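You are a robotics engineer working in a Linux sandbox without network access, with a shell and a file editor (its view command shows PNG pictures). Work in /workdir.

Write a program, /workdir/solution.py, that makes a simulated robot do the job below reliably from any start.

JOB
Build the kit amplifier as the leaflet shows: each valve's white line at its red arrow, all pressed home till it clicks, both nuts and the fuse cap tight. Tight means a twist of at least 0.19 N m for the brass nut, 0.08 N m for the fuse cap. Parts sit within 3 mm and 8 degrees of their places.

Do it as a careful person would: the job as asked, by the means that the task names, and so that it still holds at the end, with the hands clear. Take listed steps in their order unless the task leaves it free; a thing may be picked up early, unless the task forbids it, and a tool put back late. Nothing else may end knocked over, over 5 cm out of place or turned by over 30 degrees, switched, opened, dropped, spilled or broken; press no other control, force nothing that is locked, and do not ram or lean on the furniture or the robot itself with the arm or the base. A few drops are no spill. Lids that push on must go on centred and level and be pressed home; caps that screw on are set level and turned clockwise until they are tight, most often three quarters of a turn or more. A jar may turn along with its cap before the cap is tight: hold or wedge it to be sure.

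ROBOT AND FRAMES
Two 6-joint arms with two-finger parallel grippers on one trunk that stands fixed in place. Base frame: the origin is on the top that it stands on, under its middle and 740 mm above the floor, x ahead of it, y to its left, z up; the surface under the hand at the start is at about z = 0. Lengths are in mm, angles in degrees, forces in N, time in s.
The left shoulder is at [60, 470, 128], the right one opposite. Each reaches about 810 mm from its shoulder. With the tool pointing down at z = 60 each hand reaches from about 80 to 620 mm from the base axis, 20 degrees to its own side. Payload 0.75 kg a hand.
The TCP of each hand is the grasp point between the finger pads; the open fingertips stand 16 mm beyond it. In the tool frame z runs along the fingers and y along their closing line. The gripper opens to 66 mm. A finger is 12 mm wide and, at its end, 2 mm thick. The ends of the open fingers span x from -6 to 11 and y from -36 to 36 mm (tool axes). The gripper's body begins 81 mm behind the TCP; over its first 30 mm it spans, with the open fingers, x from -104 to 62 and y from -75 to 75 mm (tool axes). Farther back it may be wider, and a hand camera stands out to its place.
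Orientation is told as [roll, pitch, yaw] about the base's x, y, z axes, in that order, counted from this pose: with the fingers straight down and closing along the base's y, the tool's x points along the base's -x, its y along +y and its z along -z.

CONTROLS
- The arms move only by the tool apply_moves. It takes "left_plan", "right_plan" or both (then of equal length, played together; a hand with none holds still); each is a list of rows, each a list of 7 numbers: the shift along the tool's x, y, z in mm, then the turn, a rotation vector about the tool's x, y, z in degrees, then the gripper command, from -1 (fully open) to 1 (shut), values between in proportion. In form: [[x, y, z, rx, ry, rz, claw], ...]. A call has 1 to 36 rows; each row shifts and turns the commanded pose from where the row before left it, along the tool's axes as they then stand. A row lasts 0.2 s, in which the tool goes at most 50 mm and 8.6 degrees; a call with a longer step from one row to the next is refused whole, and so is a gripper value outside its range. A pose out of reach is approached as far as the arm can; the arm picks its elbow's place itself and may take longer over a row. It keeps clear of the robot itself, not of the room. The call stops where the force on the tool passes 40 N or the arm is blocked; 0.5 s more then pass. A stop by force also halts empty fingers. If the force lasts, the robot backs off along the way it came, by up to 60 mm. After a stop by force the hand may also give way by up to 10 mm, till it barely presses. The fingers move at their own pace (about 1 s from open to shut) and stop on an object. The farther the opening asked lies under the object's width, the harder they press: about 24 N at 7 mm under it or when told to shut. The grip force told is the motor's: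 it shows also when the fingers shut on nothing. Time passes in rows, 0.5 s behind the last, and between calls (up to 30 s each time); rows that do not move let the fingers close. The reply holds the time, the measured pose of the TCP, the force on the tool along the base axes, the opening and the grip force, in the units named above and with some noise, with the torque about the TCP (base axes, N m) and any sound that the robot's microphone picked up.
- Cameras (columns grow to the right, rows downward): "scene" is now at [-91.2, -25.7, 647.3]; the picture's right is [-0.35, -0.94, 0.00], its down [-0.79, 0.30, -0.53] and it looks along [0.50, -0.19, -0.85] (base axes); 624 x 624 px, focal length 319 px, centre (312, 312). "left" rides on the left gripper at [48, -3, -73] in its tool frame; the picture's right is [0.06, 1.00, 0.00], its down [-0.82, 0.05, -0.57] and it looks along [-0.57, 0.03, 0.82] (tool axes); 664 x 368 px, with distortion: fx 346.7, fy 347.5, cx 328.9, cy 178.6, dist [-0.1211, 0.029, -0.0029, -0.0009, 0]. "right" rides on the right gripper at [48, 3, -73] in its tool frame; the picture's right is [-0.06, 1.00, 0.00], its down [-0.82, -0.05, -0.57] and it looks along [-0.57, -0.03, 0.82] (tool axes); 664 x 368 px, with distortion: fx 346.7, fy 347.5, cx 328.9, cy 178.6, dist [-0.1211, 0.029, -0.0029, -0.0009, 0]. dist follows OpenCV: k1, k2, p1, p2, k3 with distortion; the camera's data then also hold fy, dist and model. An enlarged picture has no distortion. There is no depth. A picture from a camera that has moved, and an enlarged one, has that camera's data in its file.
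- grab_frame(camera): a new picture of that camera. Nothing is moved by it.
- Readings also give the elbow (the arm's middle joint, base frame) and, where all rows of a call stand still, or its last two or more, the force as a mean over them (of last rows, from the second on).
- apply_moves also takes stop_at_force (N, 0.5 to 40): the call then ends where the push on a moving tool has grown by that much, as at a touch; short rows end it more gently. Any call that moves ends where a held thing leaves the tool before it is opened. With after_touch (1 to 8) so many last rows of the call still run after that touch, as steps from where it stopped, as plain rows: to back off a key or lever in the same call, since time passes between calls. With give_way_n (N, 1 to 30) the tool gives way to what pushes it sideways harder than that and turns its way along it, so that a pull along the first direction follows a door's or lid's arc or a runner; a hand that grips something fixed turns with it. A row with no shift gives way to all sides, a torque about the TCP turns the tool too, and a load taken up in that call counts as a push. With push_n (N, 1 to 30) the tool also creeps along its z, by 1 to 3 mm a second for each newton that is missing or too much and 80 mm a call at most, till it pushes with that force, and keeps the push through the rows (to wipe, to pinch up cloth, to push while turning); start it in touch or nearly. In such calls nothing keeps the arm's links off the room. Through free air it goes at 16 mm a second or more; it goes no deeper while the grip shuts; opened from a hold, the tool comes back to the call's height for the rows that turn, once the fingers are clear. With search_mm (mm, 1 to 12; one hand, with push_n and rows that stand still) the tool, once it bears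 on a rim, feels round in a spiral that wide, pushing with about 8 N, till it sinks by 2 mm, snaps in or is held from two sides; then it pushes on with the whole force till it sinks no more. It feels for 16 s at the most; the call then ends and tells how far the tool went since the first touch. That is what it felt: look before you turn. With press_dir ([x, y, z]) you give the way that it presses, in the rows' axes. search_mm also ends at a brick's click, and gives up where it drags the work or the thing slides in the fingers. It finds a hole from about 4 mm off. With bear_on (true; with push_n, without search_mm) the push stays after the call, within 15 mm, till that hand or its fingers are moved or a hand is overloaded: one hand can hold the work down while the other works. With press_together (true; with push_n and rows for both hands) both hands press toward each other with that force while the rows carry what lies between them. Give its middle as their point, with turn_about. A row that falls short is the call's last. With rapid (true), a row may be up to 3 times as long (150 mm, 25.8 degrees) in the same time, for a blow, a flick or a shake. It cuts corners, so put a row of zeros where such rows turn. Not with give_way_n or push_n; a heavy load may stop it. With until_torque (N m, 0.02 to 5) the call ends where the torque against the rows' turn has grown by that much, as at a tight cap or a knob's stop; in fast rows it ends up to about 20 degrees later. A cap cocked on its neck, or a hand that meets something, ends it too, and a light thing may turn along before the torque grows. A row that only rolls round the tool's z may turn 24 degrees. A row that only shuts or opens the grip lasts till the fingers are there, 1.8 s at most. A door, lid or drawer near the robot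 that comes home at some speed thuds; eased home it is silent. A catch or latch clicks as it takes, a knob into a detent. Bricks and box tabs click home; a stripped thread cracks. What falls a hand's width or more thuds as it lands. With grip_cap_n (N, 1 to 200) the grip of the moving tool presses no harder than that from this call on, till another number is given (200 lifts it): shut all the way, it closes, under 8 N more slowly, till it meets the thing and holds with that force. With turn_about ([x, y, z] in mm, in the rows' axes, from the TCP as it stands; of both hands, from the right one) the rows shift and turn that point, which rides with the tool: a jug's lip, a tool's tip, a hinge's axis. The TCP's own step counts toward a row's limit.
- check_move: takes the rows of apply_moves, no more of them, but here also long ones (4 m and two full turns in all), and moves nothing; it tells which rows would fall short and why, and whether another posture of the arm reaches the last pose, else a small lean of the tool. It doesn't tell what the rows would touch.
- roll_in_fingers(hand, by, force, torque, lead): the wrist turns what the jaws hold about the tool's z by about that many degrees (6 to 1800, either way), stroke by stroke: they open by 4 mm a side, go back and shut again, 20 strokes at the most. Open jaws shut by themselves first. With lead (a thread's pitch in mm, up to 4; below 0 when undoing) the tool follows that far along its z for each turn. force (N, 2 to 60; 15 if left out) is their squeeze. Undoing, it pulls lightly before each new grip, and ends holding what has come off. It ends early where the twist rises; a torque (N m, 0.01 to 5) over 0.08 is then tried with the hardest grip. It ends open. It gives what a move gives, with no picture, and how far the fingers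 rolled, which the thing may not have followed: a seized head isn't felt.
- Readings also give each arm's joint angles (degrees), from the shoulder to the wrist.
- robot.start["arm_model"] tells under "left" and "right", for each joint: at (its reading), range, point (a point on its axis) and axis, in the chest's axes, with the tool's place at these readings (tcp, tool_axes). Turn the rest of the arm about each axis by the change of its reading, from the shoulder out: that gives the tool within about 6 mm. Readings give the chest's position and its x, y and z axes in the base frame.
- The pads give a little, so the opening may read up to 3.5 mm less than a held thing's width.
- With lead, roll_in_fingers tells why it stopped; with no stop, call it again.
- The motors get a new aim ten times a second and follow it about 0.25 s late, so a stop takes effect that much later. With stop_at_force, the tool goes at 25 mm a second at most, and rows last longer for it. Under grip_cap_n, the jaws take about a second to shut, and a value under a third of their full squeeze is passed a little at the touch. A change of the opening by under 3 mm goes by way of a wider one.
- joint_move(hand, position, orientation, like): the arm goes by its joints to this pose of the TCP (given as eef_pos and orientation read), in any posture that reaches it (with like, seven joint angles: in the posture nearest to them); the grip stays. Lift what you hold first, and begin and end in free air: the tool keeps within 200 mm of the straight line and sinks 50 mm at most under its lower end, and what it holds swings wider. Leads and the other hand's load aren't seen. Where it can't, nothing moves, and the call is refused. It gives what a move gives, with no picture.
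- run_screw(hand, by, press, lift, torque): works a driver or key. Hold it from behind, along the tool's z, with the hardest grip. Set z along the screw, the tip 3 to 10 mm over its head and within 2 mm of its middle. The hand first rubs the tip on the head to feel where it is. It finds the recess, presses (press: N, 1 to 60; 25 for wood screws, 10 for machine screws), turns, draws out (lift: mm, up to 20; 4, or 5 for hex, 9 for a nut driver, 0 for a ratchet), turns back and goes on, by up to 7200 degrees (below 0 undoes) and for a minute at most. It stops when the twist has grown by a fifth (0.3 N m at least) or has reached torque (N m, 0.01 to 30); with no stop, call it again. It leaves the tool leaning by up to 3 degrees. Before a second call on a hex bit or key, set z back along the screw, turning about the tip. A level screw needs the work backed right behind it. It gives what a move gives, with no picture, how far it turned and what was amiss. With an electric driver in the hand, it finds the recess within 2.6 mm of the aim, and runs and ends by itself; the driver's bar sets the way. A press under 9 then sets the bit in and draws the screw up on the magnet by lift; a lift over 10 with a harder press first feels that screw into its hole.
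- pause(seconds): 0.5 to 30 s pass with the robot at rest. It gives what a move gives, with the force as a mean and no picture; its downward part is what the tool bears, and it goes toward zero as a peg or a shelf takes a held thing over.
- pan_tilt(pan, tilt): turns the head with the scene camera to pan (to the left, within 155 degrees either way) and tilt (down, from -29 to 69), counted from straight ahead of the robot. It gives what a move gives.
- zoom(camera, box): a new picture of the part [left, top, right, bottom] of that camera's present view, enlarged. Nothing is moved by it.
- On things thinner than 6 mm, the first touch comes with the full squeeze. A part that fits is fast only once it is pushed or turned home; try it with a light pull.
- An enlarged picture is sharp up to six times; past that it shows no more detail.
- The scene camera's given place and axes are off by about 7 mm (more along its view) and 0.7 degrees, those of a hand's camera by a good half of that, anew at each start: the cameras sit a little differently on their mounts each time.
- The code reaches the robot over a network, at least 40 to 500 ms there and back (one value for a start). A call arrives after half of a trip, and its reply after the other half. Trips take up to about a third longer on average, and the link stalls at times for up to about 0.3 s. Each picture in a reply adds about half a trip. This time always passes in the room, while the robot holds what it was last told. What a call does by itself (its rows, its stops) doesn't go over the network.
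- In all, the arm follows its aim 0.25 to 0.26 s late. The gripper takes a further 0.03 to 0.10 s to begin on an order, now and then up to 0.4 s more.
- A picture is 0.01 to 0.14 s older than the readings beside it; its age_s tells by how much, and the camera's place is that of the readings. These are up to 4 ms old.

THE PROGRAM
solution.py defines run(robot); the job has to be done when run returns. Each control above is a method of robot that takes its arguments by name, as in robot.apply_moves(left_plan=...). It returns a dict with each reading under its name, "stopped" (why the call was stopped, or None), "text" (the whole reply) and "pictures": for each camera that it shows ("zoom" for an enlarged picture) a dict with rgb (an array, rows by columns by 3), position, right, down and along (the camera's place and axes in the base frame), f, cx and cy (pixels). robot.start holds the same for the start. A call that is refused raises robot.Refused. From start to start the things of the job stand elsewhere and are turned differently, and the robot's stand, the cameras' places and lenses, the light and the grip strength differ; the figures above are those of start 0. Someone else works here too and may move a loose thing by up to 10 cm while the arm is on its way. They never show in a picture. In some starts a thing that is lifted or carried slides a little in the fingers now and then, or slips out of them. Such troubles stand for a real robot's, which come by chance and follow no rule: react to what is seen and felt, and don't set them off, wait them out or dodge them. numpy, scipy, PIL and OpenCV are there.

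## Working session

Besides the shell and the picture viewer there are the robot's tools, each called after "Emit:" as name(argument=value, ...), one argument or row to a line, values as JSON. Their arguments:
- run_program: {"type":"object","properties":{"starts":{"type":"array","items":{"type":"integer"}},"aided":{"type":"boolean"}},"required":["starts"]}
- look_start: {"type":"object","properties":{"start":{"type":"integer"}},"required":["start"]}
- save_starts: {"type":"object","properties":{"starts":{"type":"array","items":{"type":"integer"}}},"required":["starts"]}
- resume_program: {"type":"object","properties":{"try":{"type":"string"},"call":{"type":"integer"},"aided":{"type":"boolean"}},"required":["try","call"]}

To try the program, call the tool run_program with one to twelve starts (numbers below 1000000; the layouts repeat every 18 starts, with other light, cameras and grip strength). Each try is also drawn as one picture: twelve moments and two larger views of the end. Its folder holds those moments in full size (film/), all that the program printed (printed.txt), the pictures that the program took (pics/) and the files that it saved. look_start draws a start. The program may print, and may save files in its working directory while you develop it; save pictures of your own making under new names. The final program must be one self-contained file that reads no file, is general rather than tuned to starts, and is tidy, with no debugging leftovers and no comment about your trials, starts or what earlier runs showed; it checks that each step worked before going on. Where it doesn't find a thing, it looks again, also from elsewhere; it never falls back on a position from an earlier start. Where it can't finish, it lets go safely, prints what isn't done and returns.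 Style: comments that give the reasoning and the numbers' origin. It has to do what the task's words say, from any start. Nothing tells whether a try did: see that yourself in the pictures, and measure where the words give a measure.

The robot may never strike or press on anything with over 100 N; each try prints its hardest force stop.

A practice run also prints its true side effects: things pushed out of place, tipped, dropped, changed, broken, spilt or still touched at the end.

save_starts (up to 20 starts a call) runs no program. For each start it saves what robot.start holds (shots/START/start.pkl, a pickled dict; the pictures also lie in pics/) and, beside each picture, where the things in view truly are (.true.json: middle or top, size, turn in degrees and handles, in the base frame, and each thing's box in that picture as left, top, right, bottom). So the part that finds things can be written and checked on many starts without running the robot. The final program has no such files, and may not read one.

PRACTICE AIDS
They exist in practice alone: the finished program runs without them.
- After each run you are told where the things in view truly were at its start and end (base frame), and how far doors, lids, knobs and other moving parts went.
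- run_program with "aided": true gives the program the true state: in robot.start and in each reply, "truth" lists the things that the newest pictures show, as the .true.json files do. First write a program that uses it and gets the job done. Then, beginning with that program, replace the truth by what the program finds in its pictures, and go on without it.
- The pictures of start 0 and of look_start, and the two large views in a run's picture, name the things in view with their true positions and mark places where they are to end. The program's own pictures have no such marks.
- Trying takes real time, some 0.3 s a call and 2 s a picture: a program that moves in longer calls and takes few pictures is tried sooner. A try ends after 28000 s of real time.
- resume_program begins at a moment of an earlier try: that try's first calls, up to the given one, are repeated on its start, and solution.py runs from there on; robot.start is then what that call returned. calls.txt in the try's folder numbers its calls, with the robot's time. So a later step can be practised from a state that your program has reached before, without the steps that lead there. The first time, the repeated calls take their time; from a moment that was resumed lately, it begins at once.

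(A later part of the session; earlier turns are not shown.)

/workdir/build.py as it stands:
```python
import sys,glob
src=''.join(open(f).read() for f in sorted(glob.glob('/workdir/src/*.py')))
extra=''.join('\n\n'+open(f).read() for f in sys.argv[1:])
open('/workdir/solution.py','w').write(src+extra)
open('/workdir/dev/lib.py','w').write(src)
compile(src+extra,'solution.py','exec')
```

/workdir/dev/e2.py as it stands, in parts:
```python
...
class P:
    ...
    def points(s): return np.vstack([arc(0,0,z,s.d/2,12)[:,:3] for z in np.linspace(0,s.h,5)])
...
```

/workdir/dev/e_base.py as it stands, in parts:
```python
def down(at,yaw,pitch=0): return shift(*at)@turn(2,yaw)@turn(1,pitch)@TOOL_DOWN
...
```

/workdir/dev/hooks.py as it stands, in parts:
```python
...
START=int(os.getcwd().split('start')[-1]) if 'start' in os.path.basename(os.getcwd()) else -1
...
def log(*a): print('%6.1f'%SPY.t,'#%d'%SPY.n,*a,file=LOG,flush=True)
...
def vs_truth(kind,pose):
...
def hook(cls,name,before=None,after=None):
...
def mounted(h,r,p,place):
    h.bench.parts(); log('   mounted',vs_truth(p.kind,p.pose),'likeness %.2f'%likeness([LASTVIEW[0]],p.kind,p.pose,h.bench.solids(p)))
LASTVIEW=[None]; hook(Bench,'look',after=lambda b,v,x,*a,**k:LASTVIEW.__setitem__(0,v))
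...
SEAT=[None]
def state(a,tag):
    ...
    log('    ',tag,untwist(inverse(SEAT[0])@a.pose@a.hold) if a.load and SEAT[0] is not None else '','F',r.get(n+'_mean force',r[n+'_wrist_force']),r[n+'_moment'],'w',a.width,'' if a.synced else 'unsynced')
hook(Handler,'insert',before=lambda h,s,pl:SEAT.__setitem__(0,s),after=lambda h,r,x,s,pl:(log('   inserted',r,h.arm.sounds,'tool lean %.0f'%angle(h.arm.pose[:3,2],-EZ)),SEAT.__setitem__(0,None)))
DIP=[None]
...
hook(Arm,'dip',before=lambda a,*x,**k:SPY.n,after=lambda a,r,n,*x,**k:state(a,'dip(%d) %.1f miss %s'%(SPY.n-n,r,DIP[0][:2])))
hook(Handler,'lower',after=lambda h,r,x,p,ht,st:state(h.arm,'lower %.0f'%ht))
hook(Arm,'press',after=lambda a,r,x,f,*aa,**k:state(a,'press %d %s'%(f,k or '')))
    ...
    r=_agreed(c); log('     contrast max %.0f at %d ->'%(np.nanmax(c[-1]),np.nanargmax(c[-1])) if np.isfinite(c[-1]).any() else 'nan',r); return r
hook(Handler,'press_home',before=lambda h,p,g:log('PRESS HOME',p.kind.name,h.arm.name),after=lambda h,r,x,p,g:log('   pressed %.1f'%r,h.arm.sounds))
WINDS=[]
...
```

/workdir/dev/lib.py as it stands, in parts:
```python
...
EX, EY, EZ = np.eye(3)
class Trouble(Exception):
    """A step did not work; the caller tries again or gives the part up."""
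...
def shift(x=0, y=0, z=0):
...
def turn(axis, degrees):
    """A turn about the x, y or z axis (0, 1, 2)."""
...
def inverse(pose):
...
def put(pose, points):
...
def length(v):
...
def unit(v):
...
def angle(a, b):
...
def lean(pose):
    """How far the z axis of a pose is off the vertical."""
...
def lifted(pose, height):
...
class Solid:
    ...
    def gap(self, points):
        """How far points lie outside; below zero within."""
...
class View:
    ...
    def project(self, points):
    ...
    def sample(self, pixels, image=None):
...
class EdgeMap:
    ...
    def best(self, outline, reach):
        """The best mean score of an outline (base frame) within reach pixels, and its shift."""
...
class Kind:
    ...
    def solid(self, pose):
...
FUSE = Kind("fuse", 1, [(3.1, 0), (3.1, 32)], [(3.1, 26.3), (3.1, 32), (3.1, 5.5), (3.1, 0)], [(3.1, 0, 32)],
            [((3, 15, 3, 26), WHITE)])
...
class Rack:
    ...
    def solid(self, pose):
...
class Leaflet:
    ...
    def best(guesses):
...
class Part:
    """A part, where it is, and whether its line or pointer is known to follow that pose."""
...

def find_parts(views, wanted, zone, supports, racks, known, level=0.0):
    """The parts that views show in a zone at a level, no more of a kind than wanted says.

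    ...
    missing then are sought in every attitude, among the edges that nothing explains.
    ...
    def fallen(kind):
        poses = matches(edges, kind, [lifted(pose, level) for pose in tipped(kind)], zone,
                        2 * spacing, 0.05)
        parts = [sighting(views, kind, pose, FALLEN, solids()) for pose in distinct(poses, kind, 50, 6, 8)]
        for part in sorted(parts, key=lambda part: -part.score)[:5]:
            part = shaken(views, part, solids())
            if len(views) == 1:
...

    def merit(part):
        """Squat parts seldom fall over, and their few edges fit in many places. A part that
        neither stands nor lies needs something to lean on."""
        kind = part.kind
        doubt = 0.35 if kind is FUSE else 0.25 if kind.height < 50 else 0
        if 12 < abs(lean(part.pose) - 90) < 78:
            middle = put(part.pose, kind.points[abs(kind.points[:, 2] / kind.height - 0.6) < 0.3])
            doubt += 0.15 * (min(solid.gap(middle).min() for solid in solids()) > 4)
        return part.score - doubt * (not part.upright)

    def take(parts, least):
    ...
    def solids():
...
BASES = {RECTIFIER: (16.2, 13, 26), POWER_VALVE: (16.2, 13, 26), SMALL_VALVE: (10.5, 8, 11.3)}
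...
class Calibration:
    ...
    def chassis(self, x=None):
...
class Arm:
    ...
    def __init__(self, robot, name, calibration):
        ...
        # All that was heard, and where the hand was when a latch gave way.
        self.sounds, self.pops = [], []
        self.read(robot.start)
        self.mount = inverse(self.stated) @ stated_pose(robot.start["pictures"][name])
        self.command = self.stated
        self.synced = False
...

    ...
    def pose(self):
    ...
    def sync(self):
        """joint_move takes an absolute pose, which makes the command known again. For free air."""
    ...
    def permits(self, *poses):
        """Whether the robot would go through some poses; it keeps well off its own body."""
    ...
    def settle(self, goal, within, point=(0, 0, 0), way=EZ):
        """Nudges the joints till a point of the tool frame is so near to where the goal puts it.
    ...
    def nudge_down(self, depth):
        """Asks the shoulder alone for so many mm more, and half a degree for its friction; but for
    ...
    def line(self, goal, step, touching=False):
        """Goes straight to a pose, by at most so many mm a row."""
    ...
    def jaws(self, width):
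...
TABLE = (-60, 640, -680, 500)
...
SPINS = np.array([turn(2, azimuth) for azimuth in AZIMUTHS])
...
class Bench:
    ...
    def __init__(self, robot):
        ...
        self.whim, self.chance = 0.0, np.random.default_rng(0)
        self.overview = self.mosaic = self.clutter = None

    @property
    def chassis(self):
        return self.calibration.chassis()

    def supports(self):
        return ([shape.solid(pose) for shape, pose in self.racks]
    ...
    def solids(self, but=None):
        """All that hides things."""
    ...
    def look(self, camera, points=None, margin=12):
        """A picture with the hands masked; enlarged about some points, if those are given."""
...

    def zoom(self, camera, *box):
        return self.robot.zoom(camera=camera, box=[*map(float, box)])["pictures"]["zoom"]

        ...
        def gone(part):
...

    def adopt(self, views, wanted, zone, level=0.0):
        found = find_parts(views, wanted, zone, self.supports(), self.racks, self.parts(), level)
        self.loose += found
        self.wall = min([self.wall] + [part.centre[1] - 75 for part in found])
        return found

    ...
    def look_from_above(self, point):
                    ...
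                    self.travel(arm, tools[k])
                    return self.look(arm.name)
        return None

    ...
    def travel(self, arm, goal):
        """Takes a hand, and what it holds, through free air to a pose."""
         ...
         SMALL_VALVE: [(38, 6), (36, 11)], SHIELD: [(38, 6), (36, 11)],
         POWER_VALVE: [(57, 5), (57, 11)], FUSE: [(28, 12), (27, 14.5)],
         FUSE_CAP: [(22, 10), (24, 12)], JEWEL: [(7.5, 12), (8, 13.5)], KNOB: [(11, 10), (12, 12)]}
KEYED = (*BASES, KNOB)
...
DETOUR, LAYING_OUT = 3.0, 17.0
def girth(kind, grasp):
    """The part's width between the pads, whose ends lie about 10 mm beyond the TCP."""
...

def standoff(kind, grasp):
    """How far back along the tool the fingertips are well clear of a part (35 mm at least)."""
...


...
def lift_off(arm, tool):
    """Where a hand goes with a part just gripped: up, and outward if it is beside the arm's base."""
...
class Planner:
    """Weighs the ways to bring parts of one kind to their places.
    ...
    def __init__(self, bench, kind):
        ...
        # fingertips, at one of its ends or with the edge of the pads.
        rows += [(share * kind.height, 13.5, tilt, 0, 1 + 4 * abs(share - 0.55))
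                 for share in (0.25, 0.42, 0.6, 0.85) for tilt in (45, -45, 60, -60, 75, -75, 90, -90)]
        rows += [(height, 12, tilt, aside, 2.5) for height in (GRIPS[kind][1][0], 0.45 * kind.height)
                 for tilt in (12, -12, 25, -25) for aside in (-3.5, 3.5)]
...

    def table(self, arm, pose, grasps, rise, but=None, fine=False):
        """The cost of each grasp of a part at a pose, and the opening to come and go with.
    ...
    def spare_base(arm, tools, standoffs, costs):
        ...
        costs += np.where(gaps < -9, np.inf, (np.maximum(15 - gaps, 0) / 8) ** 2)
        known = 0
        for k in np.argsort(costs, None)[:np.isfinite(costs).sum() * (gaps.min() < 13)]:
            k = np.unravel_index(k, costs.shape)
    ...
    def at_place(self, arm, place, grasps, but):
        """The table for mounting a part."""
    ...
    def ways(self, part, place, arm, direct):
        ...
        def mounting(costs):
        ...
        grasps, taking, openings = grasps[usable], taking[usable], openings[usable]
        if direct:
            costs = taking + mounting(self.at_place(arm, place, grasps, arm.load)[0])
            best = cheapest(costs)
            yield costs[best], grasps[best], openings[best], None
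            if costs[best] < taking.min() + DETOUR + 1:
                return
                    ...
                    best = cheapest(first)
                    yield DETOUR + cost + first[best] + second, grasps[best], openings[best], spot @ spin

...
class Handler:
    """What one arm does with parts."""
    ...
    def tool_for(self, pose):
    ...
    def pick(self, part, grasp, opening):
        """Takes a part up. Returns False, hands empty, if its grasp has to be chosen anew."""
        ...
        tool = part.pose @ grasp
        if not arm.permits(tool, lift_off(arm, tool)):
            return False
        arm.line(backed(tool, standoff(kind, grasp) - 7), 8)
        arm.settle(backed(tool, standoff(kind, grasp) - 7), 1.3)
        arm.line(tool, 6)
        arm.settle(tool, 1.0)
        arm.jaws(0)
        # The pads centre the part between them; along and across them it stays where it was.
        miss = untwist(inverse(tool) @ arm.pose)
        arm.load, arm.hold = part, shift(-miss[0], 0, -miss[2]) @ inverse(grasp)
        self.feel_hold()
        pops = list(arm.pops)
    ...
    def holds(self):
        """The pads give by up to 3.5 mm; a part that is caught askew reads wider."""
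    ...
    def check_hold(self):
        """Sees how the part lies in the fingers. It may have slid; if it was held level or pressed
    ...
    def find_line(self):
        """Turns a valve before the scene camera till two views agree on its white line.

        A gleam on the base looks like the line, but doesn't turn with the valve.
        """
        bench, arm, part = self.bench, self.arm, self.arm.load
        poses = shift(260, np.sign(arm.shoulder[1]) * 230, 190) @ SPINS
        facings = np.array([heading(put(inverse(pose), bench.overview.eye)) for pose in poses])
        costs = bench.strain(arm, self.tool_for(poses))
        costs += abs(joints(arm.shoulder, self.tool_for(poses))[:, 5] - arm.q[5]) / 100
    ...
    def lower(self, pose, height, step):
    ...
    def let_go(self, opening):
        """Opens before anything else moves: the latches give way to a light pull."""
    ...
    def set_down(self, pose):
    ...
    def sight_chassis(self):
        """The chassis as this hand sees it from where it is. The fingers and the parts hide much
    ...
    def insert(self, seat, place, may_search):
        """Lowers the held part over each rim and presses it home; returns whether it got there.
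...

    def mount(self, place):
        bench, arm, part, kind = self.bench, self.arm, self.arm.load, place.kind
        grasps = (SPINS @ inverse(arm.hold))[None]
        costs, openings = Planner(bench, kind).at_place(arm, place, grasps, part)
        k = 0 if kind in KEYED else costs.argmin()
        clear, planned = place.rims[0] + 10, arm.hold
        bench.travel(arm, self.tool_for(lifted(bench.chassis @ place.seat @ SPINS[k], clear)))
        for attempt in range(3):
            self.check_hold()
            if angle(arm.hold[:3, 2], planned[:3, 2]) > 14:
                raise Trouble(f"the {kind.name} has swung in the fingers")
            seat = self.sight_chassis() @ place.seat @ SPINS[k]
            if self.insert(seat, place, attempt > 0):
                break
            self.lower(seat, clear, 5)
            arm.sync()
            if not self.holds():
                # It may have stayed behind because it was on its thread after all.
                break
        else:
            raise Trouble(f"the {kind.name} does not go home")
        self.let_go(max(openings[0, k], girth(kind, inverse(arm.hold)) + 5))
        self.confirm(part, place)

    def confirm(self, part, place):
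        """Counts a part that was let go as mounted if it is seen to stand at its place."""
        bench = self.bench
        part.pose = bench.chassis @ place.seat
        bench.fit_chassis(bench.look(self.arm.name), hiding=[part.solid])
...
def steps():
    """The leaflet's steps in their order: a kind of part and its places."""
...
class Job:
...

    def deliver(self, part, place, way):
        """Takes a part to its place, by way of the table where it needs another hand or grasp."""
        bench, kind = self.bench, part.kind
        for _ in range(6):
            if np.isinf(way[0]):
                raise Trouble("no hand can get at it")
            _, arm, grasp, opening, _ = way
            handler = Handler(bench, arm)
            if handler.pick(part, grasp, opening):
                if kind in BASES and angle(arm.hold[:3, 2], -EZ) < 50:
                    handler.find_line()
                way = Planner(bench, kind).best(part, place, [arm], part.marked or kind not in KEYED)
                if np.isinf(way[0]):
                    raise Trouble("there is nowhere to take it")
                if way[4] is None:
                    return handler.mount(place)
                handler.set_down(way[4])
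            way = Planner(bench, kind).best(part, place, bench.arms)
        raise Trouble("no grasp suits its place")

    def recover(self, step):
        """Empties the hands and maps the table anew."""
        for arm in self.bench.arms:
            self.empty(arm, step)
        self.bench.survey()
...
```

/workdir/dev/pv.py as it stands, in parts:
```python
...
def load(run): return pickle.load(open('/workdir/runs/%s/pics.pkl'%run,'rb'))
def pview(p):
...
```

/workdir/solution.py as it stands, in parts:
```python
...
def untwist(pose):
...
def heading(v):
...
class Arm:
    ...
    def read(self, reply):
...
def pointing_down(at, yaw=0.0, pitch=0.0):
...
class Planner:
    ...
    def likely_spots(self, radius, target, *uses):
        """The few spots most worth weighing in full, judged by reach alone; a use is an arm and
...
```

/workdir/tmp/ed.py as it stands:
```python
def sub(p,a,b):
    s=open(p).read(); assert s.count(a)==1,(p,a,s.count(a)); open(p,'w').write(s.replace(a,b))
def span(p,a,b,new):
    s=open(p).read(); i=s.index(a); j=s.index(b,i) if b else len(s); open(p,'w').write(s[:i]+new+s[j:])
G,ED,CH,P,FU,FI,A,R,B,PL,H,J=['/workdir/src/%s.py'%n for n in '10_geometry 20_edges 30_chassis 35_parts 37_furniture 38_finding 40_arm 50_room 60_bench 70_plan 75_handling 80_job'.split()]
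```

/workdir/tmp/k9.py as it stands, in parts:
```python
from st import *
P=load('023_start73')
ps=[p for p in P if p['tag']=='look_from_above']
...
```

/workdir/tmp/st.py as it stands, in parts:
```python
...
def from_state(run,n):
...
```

View /workdir/tmp/v.png

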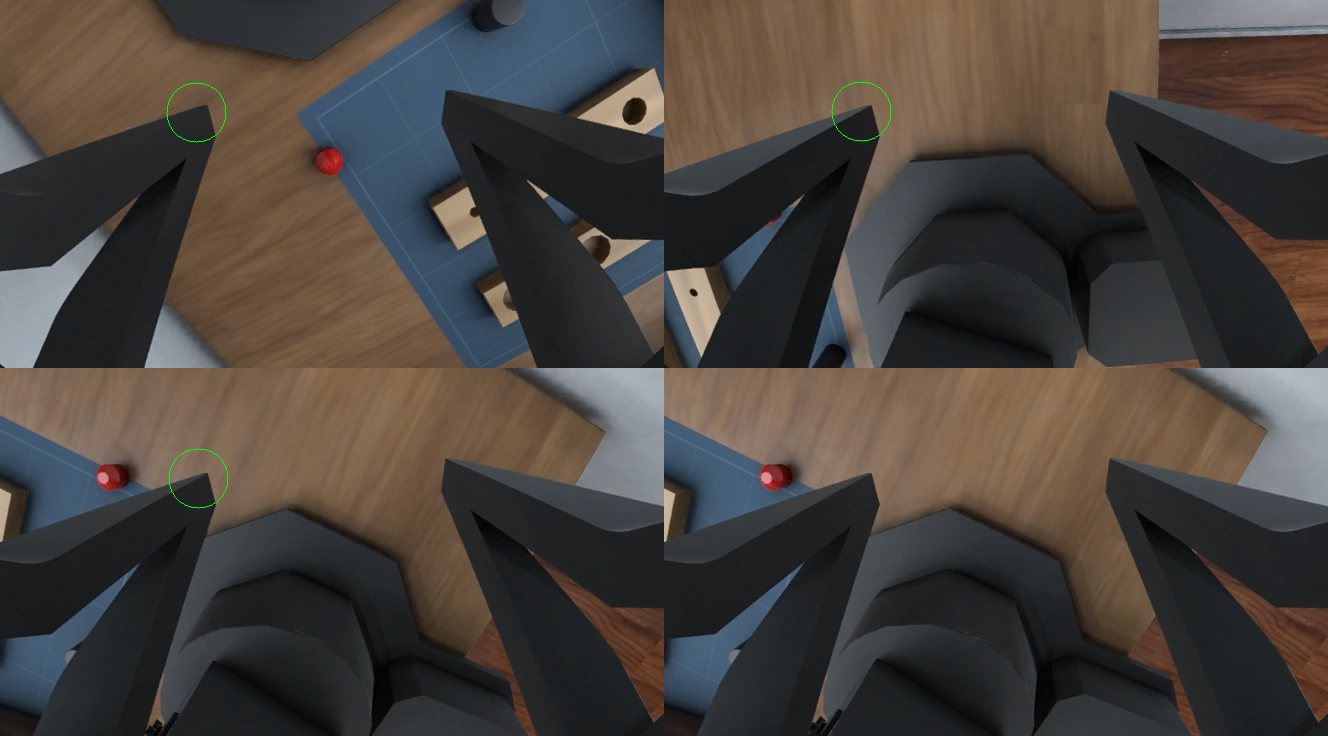

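```bash
cd /workdir && cp -r src tmp/src_c11 && cat > tmp/e1.py <<'E'
from ed import *
# barred poses
sub(A,'''        self.sounds, self.pops = [], []
''','''        self.sounds, self.pops = [], []
        # Tool poses that the robot has turned down.
        self.barred = []
''')
sub(H,'''        if not arm.permits(tool, lift_off(arm, tool)):
            return False
''','''        if not arm.permits(tool, lift_off(arm, tool)):
            arm.barred.append(tool)
            return False
''')
sub(PL,'''        known = 0
        for k in np.argsort(costs, None)''','''        for barred in arm.barred:
            costs += 8 * ((length(tools[..., :3, 3] - barred[:3, 3]) < 15)
                          & (length(tools[..., :3, 0] - barred[:3, 0]) < 0.45))
        known = 0
        for k in np.argsort(costs, None)''')
# fuse grips
sub(PL,"FUSE: [(28, 12), (27, 14.5)]","FUSE: [(24, 12), (26, 14)]")
sub(PL,'''        rows += [(share * kind.height, 13.5, tilt, 0, 1 + 4 * abs(share - 0.55))
                 for share in (0.25, 0.42, 0.6, 0.85) for tilt in (45, -45, 60, -60, 75, -75, 90, -90)]
''','''        rows += [(share * kind.height, shallow(kind, tilt), tilt, 0, 1 + 4 * abs(share - 0.55))
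                 for share in (0.25, 0.42, 0.6, 0.85) for tilt in (45, -45, 60, -60, 75, -75, 90, -90)]
''')
sub(PL,'''def standoff(kind, grasp):''','''def shallow(kind, tilt):
    """How far beyond the TCP a lying part's axis is if the fingertips' lower corner, 7 mm from
    their middle, keeps 1.2 mm over the table; 13.5 mm at least."""
    tilt = np.radians(abs(tilt))
    return max(16.5 + (1.2 + 7 * np.cos(tilt) - kind.radius) / np.sin(tilt), 13.5)


def standoff(kind, grasp):''')
sub(PL,'''                    yield DETOUR + cost + first[best] + second,''','''                    yield detour + cost + first[best] + second,''')
sub(PL,'''        if direct:
            costs = taking + mounting(''','''        # The fuse is so thin that it is likely to topple if it is stood on the table.
        detour = DETOUR + 25 * (self.kind is FUSE)
        if direct:
            costs = taking + mounting(''')
sub(PL,"if costs[best] < taking.min() + DETOUR + 1:","if costs[best] < taking.min() + detour + 1:")
sub(H,'''        arm.line(tool, 6)
        arm.settle(tool, 1.0)
        arm.jaws(0)
''','''        arm.line(tool, 6)
        arm.settle(tool, 1.0)
        if kind is FUSE and not part.upright:
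            # The fingertips have to reach under its middle, 3 mm over the table: they touch that.
            arm.nudge_down(2)
        arm.jaws(0)
''')
# mount / deliver
span(H,"    def mount(self, place):","    def confirm(self, part, place):",'''    def mount(self, place):
        """Puts the held part in its place. Returns False, still holding it, if it has swung in the
        fingers, so that its way has to be chosen anew."""
        bench, arm, part, kind = self.bench, self.arm, self.arm.load, place.kind
        grasps = (SPINS @ inverse(arm.hold))[None]
        costs, openings = Planner(bench, kind).at_place(arm, place, grasps, part)
        k = 0 if kind in KEYED else costs.argmin()
        clear, planned = place.rims[0] + 10, arm.hold
        bench.travel(arm, self.tool_for(lifted(bench.chassis @ place.seat @ SPINS[k], clear)))
        for attempt in range(3):
            self.check_hold()
            if angle(arm.hold[:3, 2], planned[:3, 2]) > 14:
                return False
            seat = self.sight_chassis() @ place.seat @ SPINS[k]
            if self.insert(seat, place, attempt > 0):
                break
            self.lower(seat, clear, 5)
            arm.sync()
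            if not self.holds():
                # It may have stayed behind because it was on its thread after all.
                break
        else:
            raise Trouble(f"the {kind.name} does not go home")
        self.let_go(max(openings[0, k], girth(kind, inverse(arm.hold)) + 5))
        self.confirm(part, place)
        return True

''')
span(J,"    def deliver(self, part, place, way):","    def recover(self, step):",'''    def deliver(self, part, place, way):
        """Takes a part to its place, by way of the table where it needs another hand or grasp."""
        bench, kind = self.bench, part.kind
        for _ in range(10):
            if np.isinf(way[0]):
                break
            _, arm, grasp, opening, stand = way
            handler = Handler(bench, arm)
            if not arm.load:
                if handler.pick(part, grasp, opening) and kind in BASES:
                    handler.find_line()
            elif stand is not None:
                handler.set_down(stand)
            elif handler.mount(place):
                return
            direct = not arm.load or part.marked or kind not in KEYED
            way = Planner(bench, kind).best(part, place, [arm] if arm.load else bench.arms, direct)
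        if not part.upright and all(arm.load is not part for arm in bench.arms):
            # What was taken for a fallen part may be something else.
            bench.loose.remove(part)
            bench.lookalikes.append(part)
        raise Trouble("no way is found to take it to its place")

''')
sub(H,'''        bench, arm, part = self.bench, self.arm, self.arm.load
        poses = shift(260''','''        bench, arm, part = self.bench, self.arm, self.arm.load
        if angle(arm.hold[:3, 2], -EZ) > 50:
            return
        poses = shift(260''')
sub(H,'''        A gleam on the base looks like the line, but doesn't turn with the valve.
''','''        A gleam on the base looks like the line, but doesn't turn with the valve. One that is held
        at a steep slant can't be turned round, and is looked at after its next grasp.
''')
# finder
sub(FI,'''def find_parts(views, wanted''','''def stands_out(view, pose):
    """Whether a lying fuse's white body is lighter than what is on both sides of it, as the long
    edges of the racks are not."""
    aside = unit(np.cross(pose[:3, 2], view.eye - pose[:3, 3]))
    body = put(pose, np.outer(range(9, 24, 2), EZ))
    tones = [np.median(view.sample(view.project(body + k * aside)).min(-1)) for k in (-6.5, 0, 6.5)]
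    return tones[1] > max(tones[::2]) + 15


def find_parts(views, wanted''')
sub(FI,'''                        2 * spacing, 0.05)
''','''                        2 * spacing, 0.05)
        poses = sorted(poses, key=lambda pose: kind is FUSE and not stands_out(view, pose))
''')
sub(FI,'''        for part in sorted(parts, key=lambda part: -part.score)[:5]:
''','''        for part in sorted(parts, key=lambda part: -part.score + doubt(part))[:5]:
''')
sub(FI,'''    def merit(part):
        """Squat parts seldom fall over, and their few edges fit in many places. A part that
        neither stands nor lies needs something to lean on."""
        kind = part.kind
        doubt = 0.35 if kind is FUSE else 0.25 if kind.height < 50 else 0
        if 12 < abs(lean(part.pose) - 90) < 78:
            middle = put(part.pose, kind.points[abs(kind.points[:, 2] / kind.height - 0.6) < 0.3])
            doubt += 0.15 * (min(solid.gap(middle).min() for solid in solids()) > 4)
        return part.score - doubt * (not part.upright)
''','''    def doubt(part):
        """Squat parts seldom fall over, and their few edges fit in many places."""
        if part.kind is FUSE:
            return 0.1 if stands_out(view, part.pose) else 0.42
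        return 0.25 * (part.kind.height < 50)

    def merit(part):
        """A part that neither stands nor lies needs something to lean on."""
        kind, unpropped = part.kind, False
        if 12 < abs(lean(part.pose) - 90) < 78:
            middle = put(part.pose, kind.points[abs(kind.points[:, 2] / kind.height - 0.6) < 0.3])
            unpropped = min(solid.gap(middle).min() for solid in solids()) > 4
        return part.score if part.upright else part.score - doubt(part) - 0.15 * unpropped
''')
sub(B,'''    def adopt(self, views, wanted, zone, level=0.0):
''','''    def adopt(self, views, wanted, zone, level=0.0):
        for view in views:
            # The fingers' own edges may lie 10 pixels outside their mask.
            view.covered = cv2.dilate(view.covered, np.ones((25, 25)))
''')
sub(B,'''        view = self.mosaic
        self.loose, self.lookalikes = ([part for part in parts if not gone(part)]
                                       for parts in (self.loose, self.lookalikes))
''','''        view = self.mosaic
        for parts in (self.lookalikes, self.loose):
            for part in [*filter(gone, parts)]:
                parts.remove(part)
                if parts is self.loose:
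                    self.lost[part.kind] = part.centre
''')
E
cd tmp && python3 e1.py && cd .. && python3 build.py && python3 tmp/k8.py; grep -n "find_parts(\|adopt(" src/*
```

```text
true [  73.4 -269.8   -0.6] 0.6600105166435242 88.59470588976825
true [  73.9 -270.1   -2. ] 0.688748300075531 96.54353870722952
(75, -245) [(array([  72.2, -267.5,    4.2]), np.float64(0.6967846155166626), np.float64(94.61066785219796))]
(314, 195) []
(310, -471) []
8 0.0002514490478652499
[1.9 1.9 1.9 1.9 1.7 1.7 1.7 1.7 1.5 1.5] -0.7071067811865476
17.000251449047866
src/38_finding.py:225:def find_parts(views, wanted, zone, supports, racks, known, level=0.0):
src/60_bench.py:206:        self.adopt([view], self.missing(), TABLE)
src/60_bench.py:208:        self.adopt([view], {kind: 1 for kind in self.missing() if kind in self.lost},
src/60_bench.py:220:    def adopt(self, views, wanted, zone, level=0.0):
src/60_bench.py:224:        found = find_parts(views, wanted, zone, self.supports(), self.racks, self.parts(), level)
src/60_bench.py:259:                if self.adopt([view], {kind: 1}, zone, middle[2] - 14):
src/75_handling.py:56:            others = find_parts([bench.look(self.arm.name)], {kind: 1}, zone, bench.supports(),
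src/75_handling.py:62:            if not bench.adopt([bench.look(self.arm.name)], {kind: 1}, zone):
```

```bash
cd /workdir && cat > tmp/e1.py <<'E'
from ed import *
sub(B,'''        for view in views:
            # The fingers' own edges may lie 10 pixels outside their mask.
            view.covered = cv2.dilate(view.covered, np.ones((25, 25)))
''','')
sub(B,'''    def zoom(self, camera, *box):''','''    def glance(self, arm):
        """A hand's picture to seek parts in. The fingers' edges may lie 10 pixels off their mask."""
        view = self.look(arm.name)
        view.covered = cv2.dilate(view.covered, np.ones((25, 25)))
        return view

    def zoom(self, camera, *box):''')
sub(B,"                    return self.look(arm.name)\n        return None","                    return self.glance(arm)\n        return None")
sub(H,"find_parts([bench.look(self.arm.name)]","find_parts([bench.glance(self.arm)]")
sub(H,"bench.adopt([bench.look(self.arm.name)]","bench.adopt([bench.glance(self.arm)]")
E
cd tmp && python3 e1.py && cd .. && python3 build.py && cat > tmp/k8.py <<'E'
from st import *
np.set_printoptions(precision=1)
P=load('023_start73'); b=from_state('023_start73',988); b.loose=[p for p in b.loose if p.kind is not FUSE]
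p=[p for p in P if p['n']==988 and p['tag']=='survey'][-1]; v=pview(p)
f=find_parts([v],{FUSE:1},TABLE,b.supports(),b.racks,b.parts()); print([(q.centre,q.score,lean(q.pose)) for q in f])
place=steps()[7].places[0]
rng=np.random.default_rng(0)
for at in [(73,-269),(200,-250),(280,-380),(150,-100),(400,-330)]:
  for yaw in (81,261,0,180):
    T=shift(*at,3.1)@turn(2,yaw)@turn(1,90)@shift(z=-16)
    p=Part(FUSE,T); b.loose.append(p); pl=Planner(b,FUSE)
    w=pl.best(p,place,b.arms); b.loose.remove(p)
    print(at,yaw,'%.1f'%w[0],*([w[1].name,'z %.1f tilt %.0f'%(w[2][2,3],angle(w[2][:3,2],-EZ)),w[4] is None] if np.isfinite(w[0]) else []))
pl=Planner(b,FUSE)
for a in b.arms: print(a.name,pl.at_place(a,place,pl.all_grasps,None)[0].min(1)[18:50].reshape(4,8))
print(b.chassis[:3,3],put(b.chassis,place.seat[:3,3]))
E
python3 tmp/k8.py
```

```text
[(array([  72.1, -267.4,    4.5]), np.float64(0.6970430016517639), np.float64(94.57644585291914))]
(73, -269) 81 17.0 right z 19.2 tilt 90 True
(73, -269) 261 17.0 right z 19.2 tilt 90 True
(73, -269) 0 17.0 right z 19.2 tilt 90 True
(73, -269) 180 12.2 right z 33.9 tilt 45 True
(200, -250) 81 inf
(200, -250) 261 inf
(200, -250) 0 inf
(200, -250) 180 inf
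(280, -380) 81 27.3 right z 13.4 tilt 90 True
(280, -380) 261 15.9 right z 33.9 tilt 45 True
(280, -380) 0 17.7 right z 13.4 tilt 90 True
(280, -380) 180 17.6 right z 19.2 tilt 90 True
(150, -100) 81 inf
(150, -100) 261 inf
(150, -100) 0 inf
(150, -100) 180 inf
(400, -330) 81 inf
(400, -330) 261 inf
(400, -330) 0 inf
(400, -330) 180 inf
left [[13.7 14.  21.3 21.6  inf  inf  inf  inf]
 [13.3 13.  21.2 19.7  inf 32.   inf  inf]
 [13.4 12.6 21.2 18.8  inf 31.6  inf  inf]
 [13.7 12.8 21.2 18.8  inf 31.   inf  inf]]
right [[ 9.4  9.7 16.7 16.9  inf 27.6  inf  inf]
 [ 9.4  9.7 16.7 16.8  inf 26.   inf  inf]
 [ 9.2  9.6 16.7 16.8  inf 26.   inf  inf]
 [ 9.2  9.6 16.7 16.7  inf 26.   inf  inf]]
[ 214.4 -122.7    0. ] [ 169.9 -248.7   54. ]
```

```bash
cd /workdir && cat > tmp/e1.py <<'E'
from ed import *
sub(PL,"FUSE: [(24, 12), (26, 14)]","FUSE: [(24, 12), (19, 20.7)]")
h='/workdir/dev/hooks.py'
sub(h,"before=lambda h,s,pl:SEAT.__setitem__(0,s),after=lambda h,r,x,s,pl:(log('   inserted',r,h.arm.sounds,","before=lambda h,s,pl,m:SEAT.__setitem__(0,s),after=lambda h,r,x,s,pl,m:(log('   inserted',r,h.arm.sounds[-3:],")
sub(h,"    h.bench.parts(); log('   mounted'","    if not r: return log('   SWUNG')\n    h.bench.parts(); log('   mounted'")
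sub(h,"hook(Handler,'lower',","hook(Handler,'wring',after=lambda h,r,x,p:state(h.arm,'wring'))\nhook(Arm,'nudge_down',after=lambda a,r,x,d:state(a,'nudge %.1f'%d))\nhook(Handler,'check_hold',before=lambda h:h.arm.hold,after=lambda h,r,x:log('   hold',untwist(h.arm.hold@inverse(x)),vs_truth(h.arm.load.kind,h.held)) if h.arm.hold is not x else None)\nhook(Handler,'lower',")
sub(h,"log('   pressed %.1f'%r,h.arm.sounds)","log('   pressed %.1f'%r,h.arm.sounds[-3:])")
E
cd tmp && python3 e1.py && cd .. && python3 build.py && python3 tmp/k8.py | head -14 && cat > dev/only.py <<'E'
ONLY={90:[2],91:[2],96:[2],100:[2],97:[2],109:[7,8],114:[7],115:[7],117:[7],121:[7],108:[4,5],123:[4,5]}
DROP={114:25,115:25,117:-25,121:25}
_mount=Handler.mount
def dropping(h,place):
    if START in DROP and place.kind is FUSE:
        tilt=DROP.pop(START); b,a=h.bench,h.arm
        spot=Planner(b,FUSE).likely_spots(40,a.pose[:3,3],(a,inverse(a.hold)[None,None]))[0][0]
        yaw=heading(spot[:3,3]-a.shoulder)
        b.travel(a,pointing_down(spot[:3,3]+42*EZ,yaw+40*(START%3-1),tilt)); a.jaws(24); log('DROPPED at',spot[:3,3]); raise Trouble('dropped on purpose')
    return _mount(h,place)
Handler.mount=dropping
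E
python3 build.py dev/hooks.py dev/only.py && python3 -c "import ast;ast.parse(open('solution.py').read())"; cat build.py
```

```text
[(array([  72.1, -267.4,    4.5]), np.float64(0.6970430016517639), np.float64(94.57644585291914))]
(73, -269) 81 17.0 right z 19.2 tilt 90 True
(73, -269) 261 17.0 right z 19.2 tilt 90 True
(73, -269) 0 17.0 right z 19.2 tilt 90 True
(73, -269) 180 11.4 right z 33.6 tilt 45 True
(200, -250) 81 inf
(200, -250) 261 inf
(200, -250) 0 inf
(200, -250) 180 inf
(280, -380) 81 27.3 right z 13.4 tilt 90 True
(280, -380) 261 15.1 right z 33.6 tilt 45 True
(280, -380) 0 17.7 right z 13.4 tilt 90 True
(280, -380) 180 17.6 right z 19.2 tilt 90 True
(150, -100) 81 inf
import sys,glob
src=''.join(open(f).read() for f in sorted(glob.glob('/workdir/src/*.py')))
extra=''.join('\n\n'+open(f).read() for f in sys.argv[1:])
open('/workdir/solution.py','w').write(src+extra)
open('/workdir/dev/lib.py','w').write(src)
compile(src+extra,'solution.py','exec')
```

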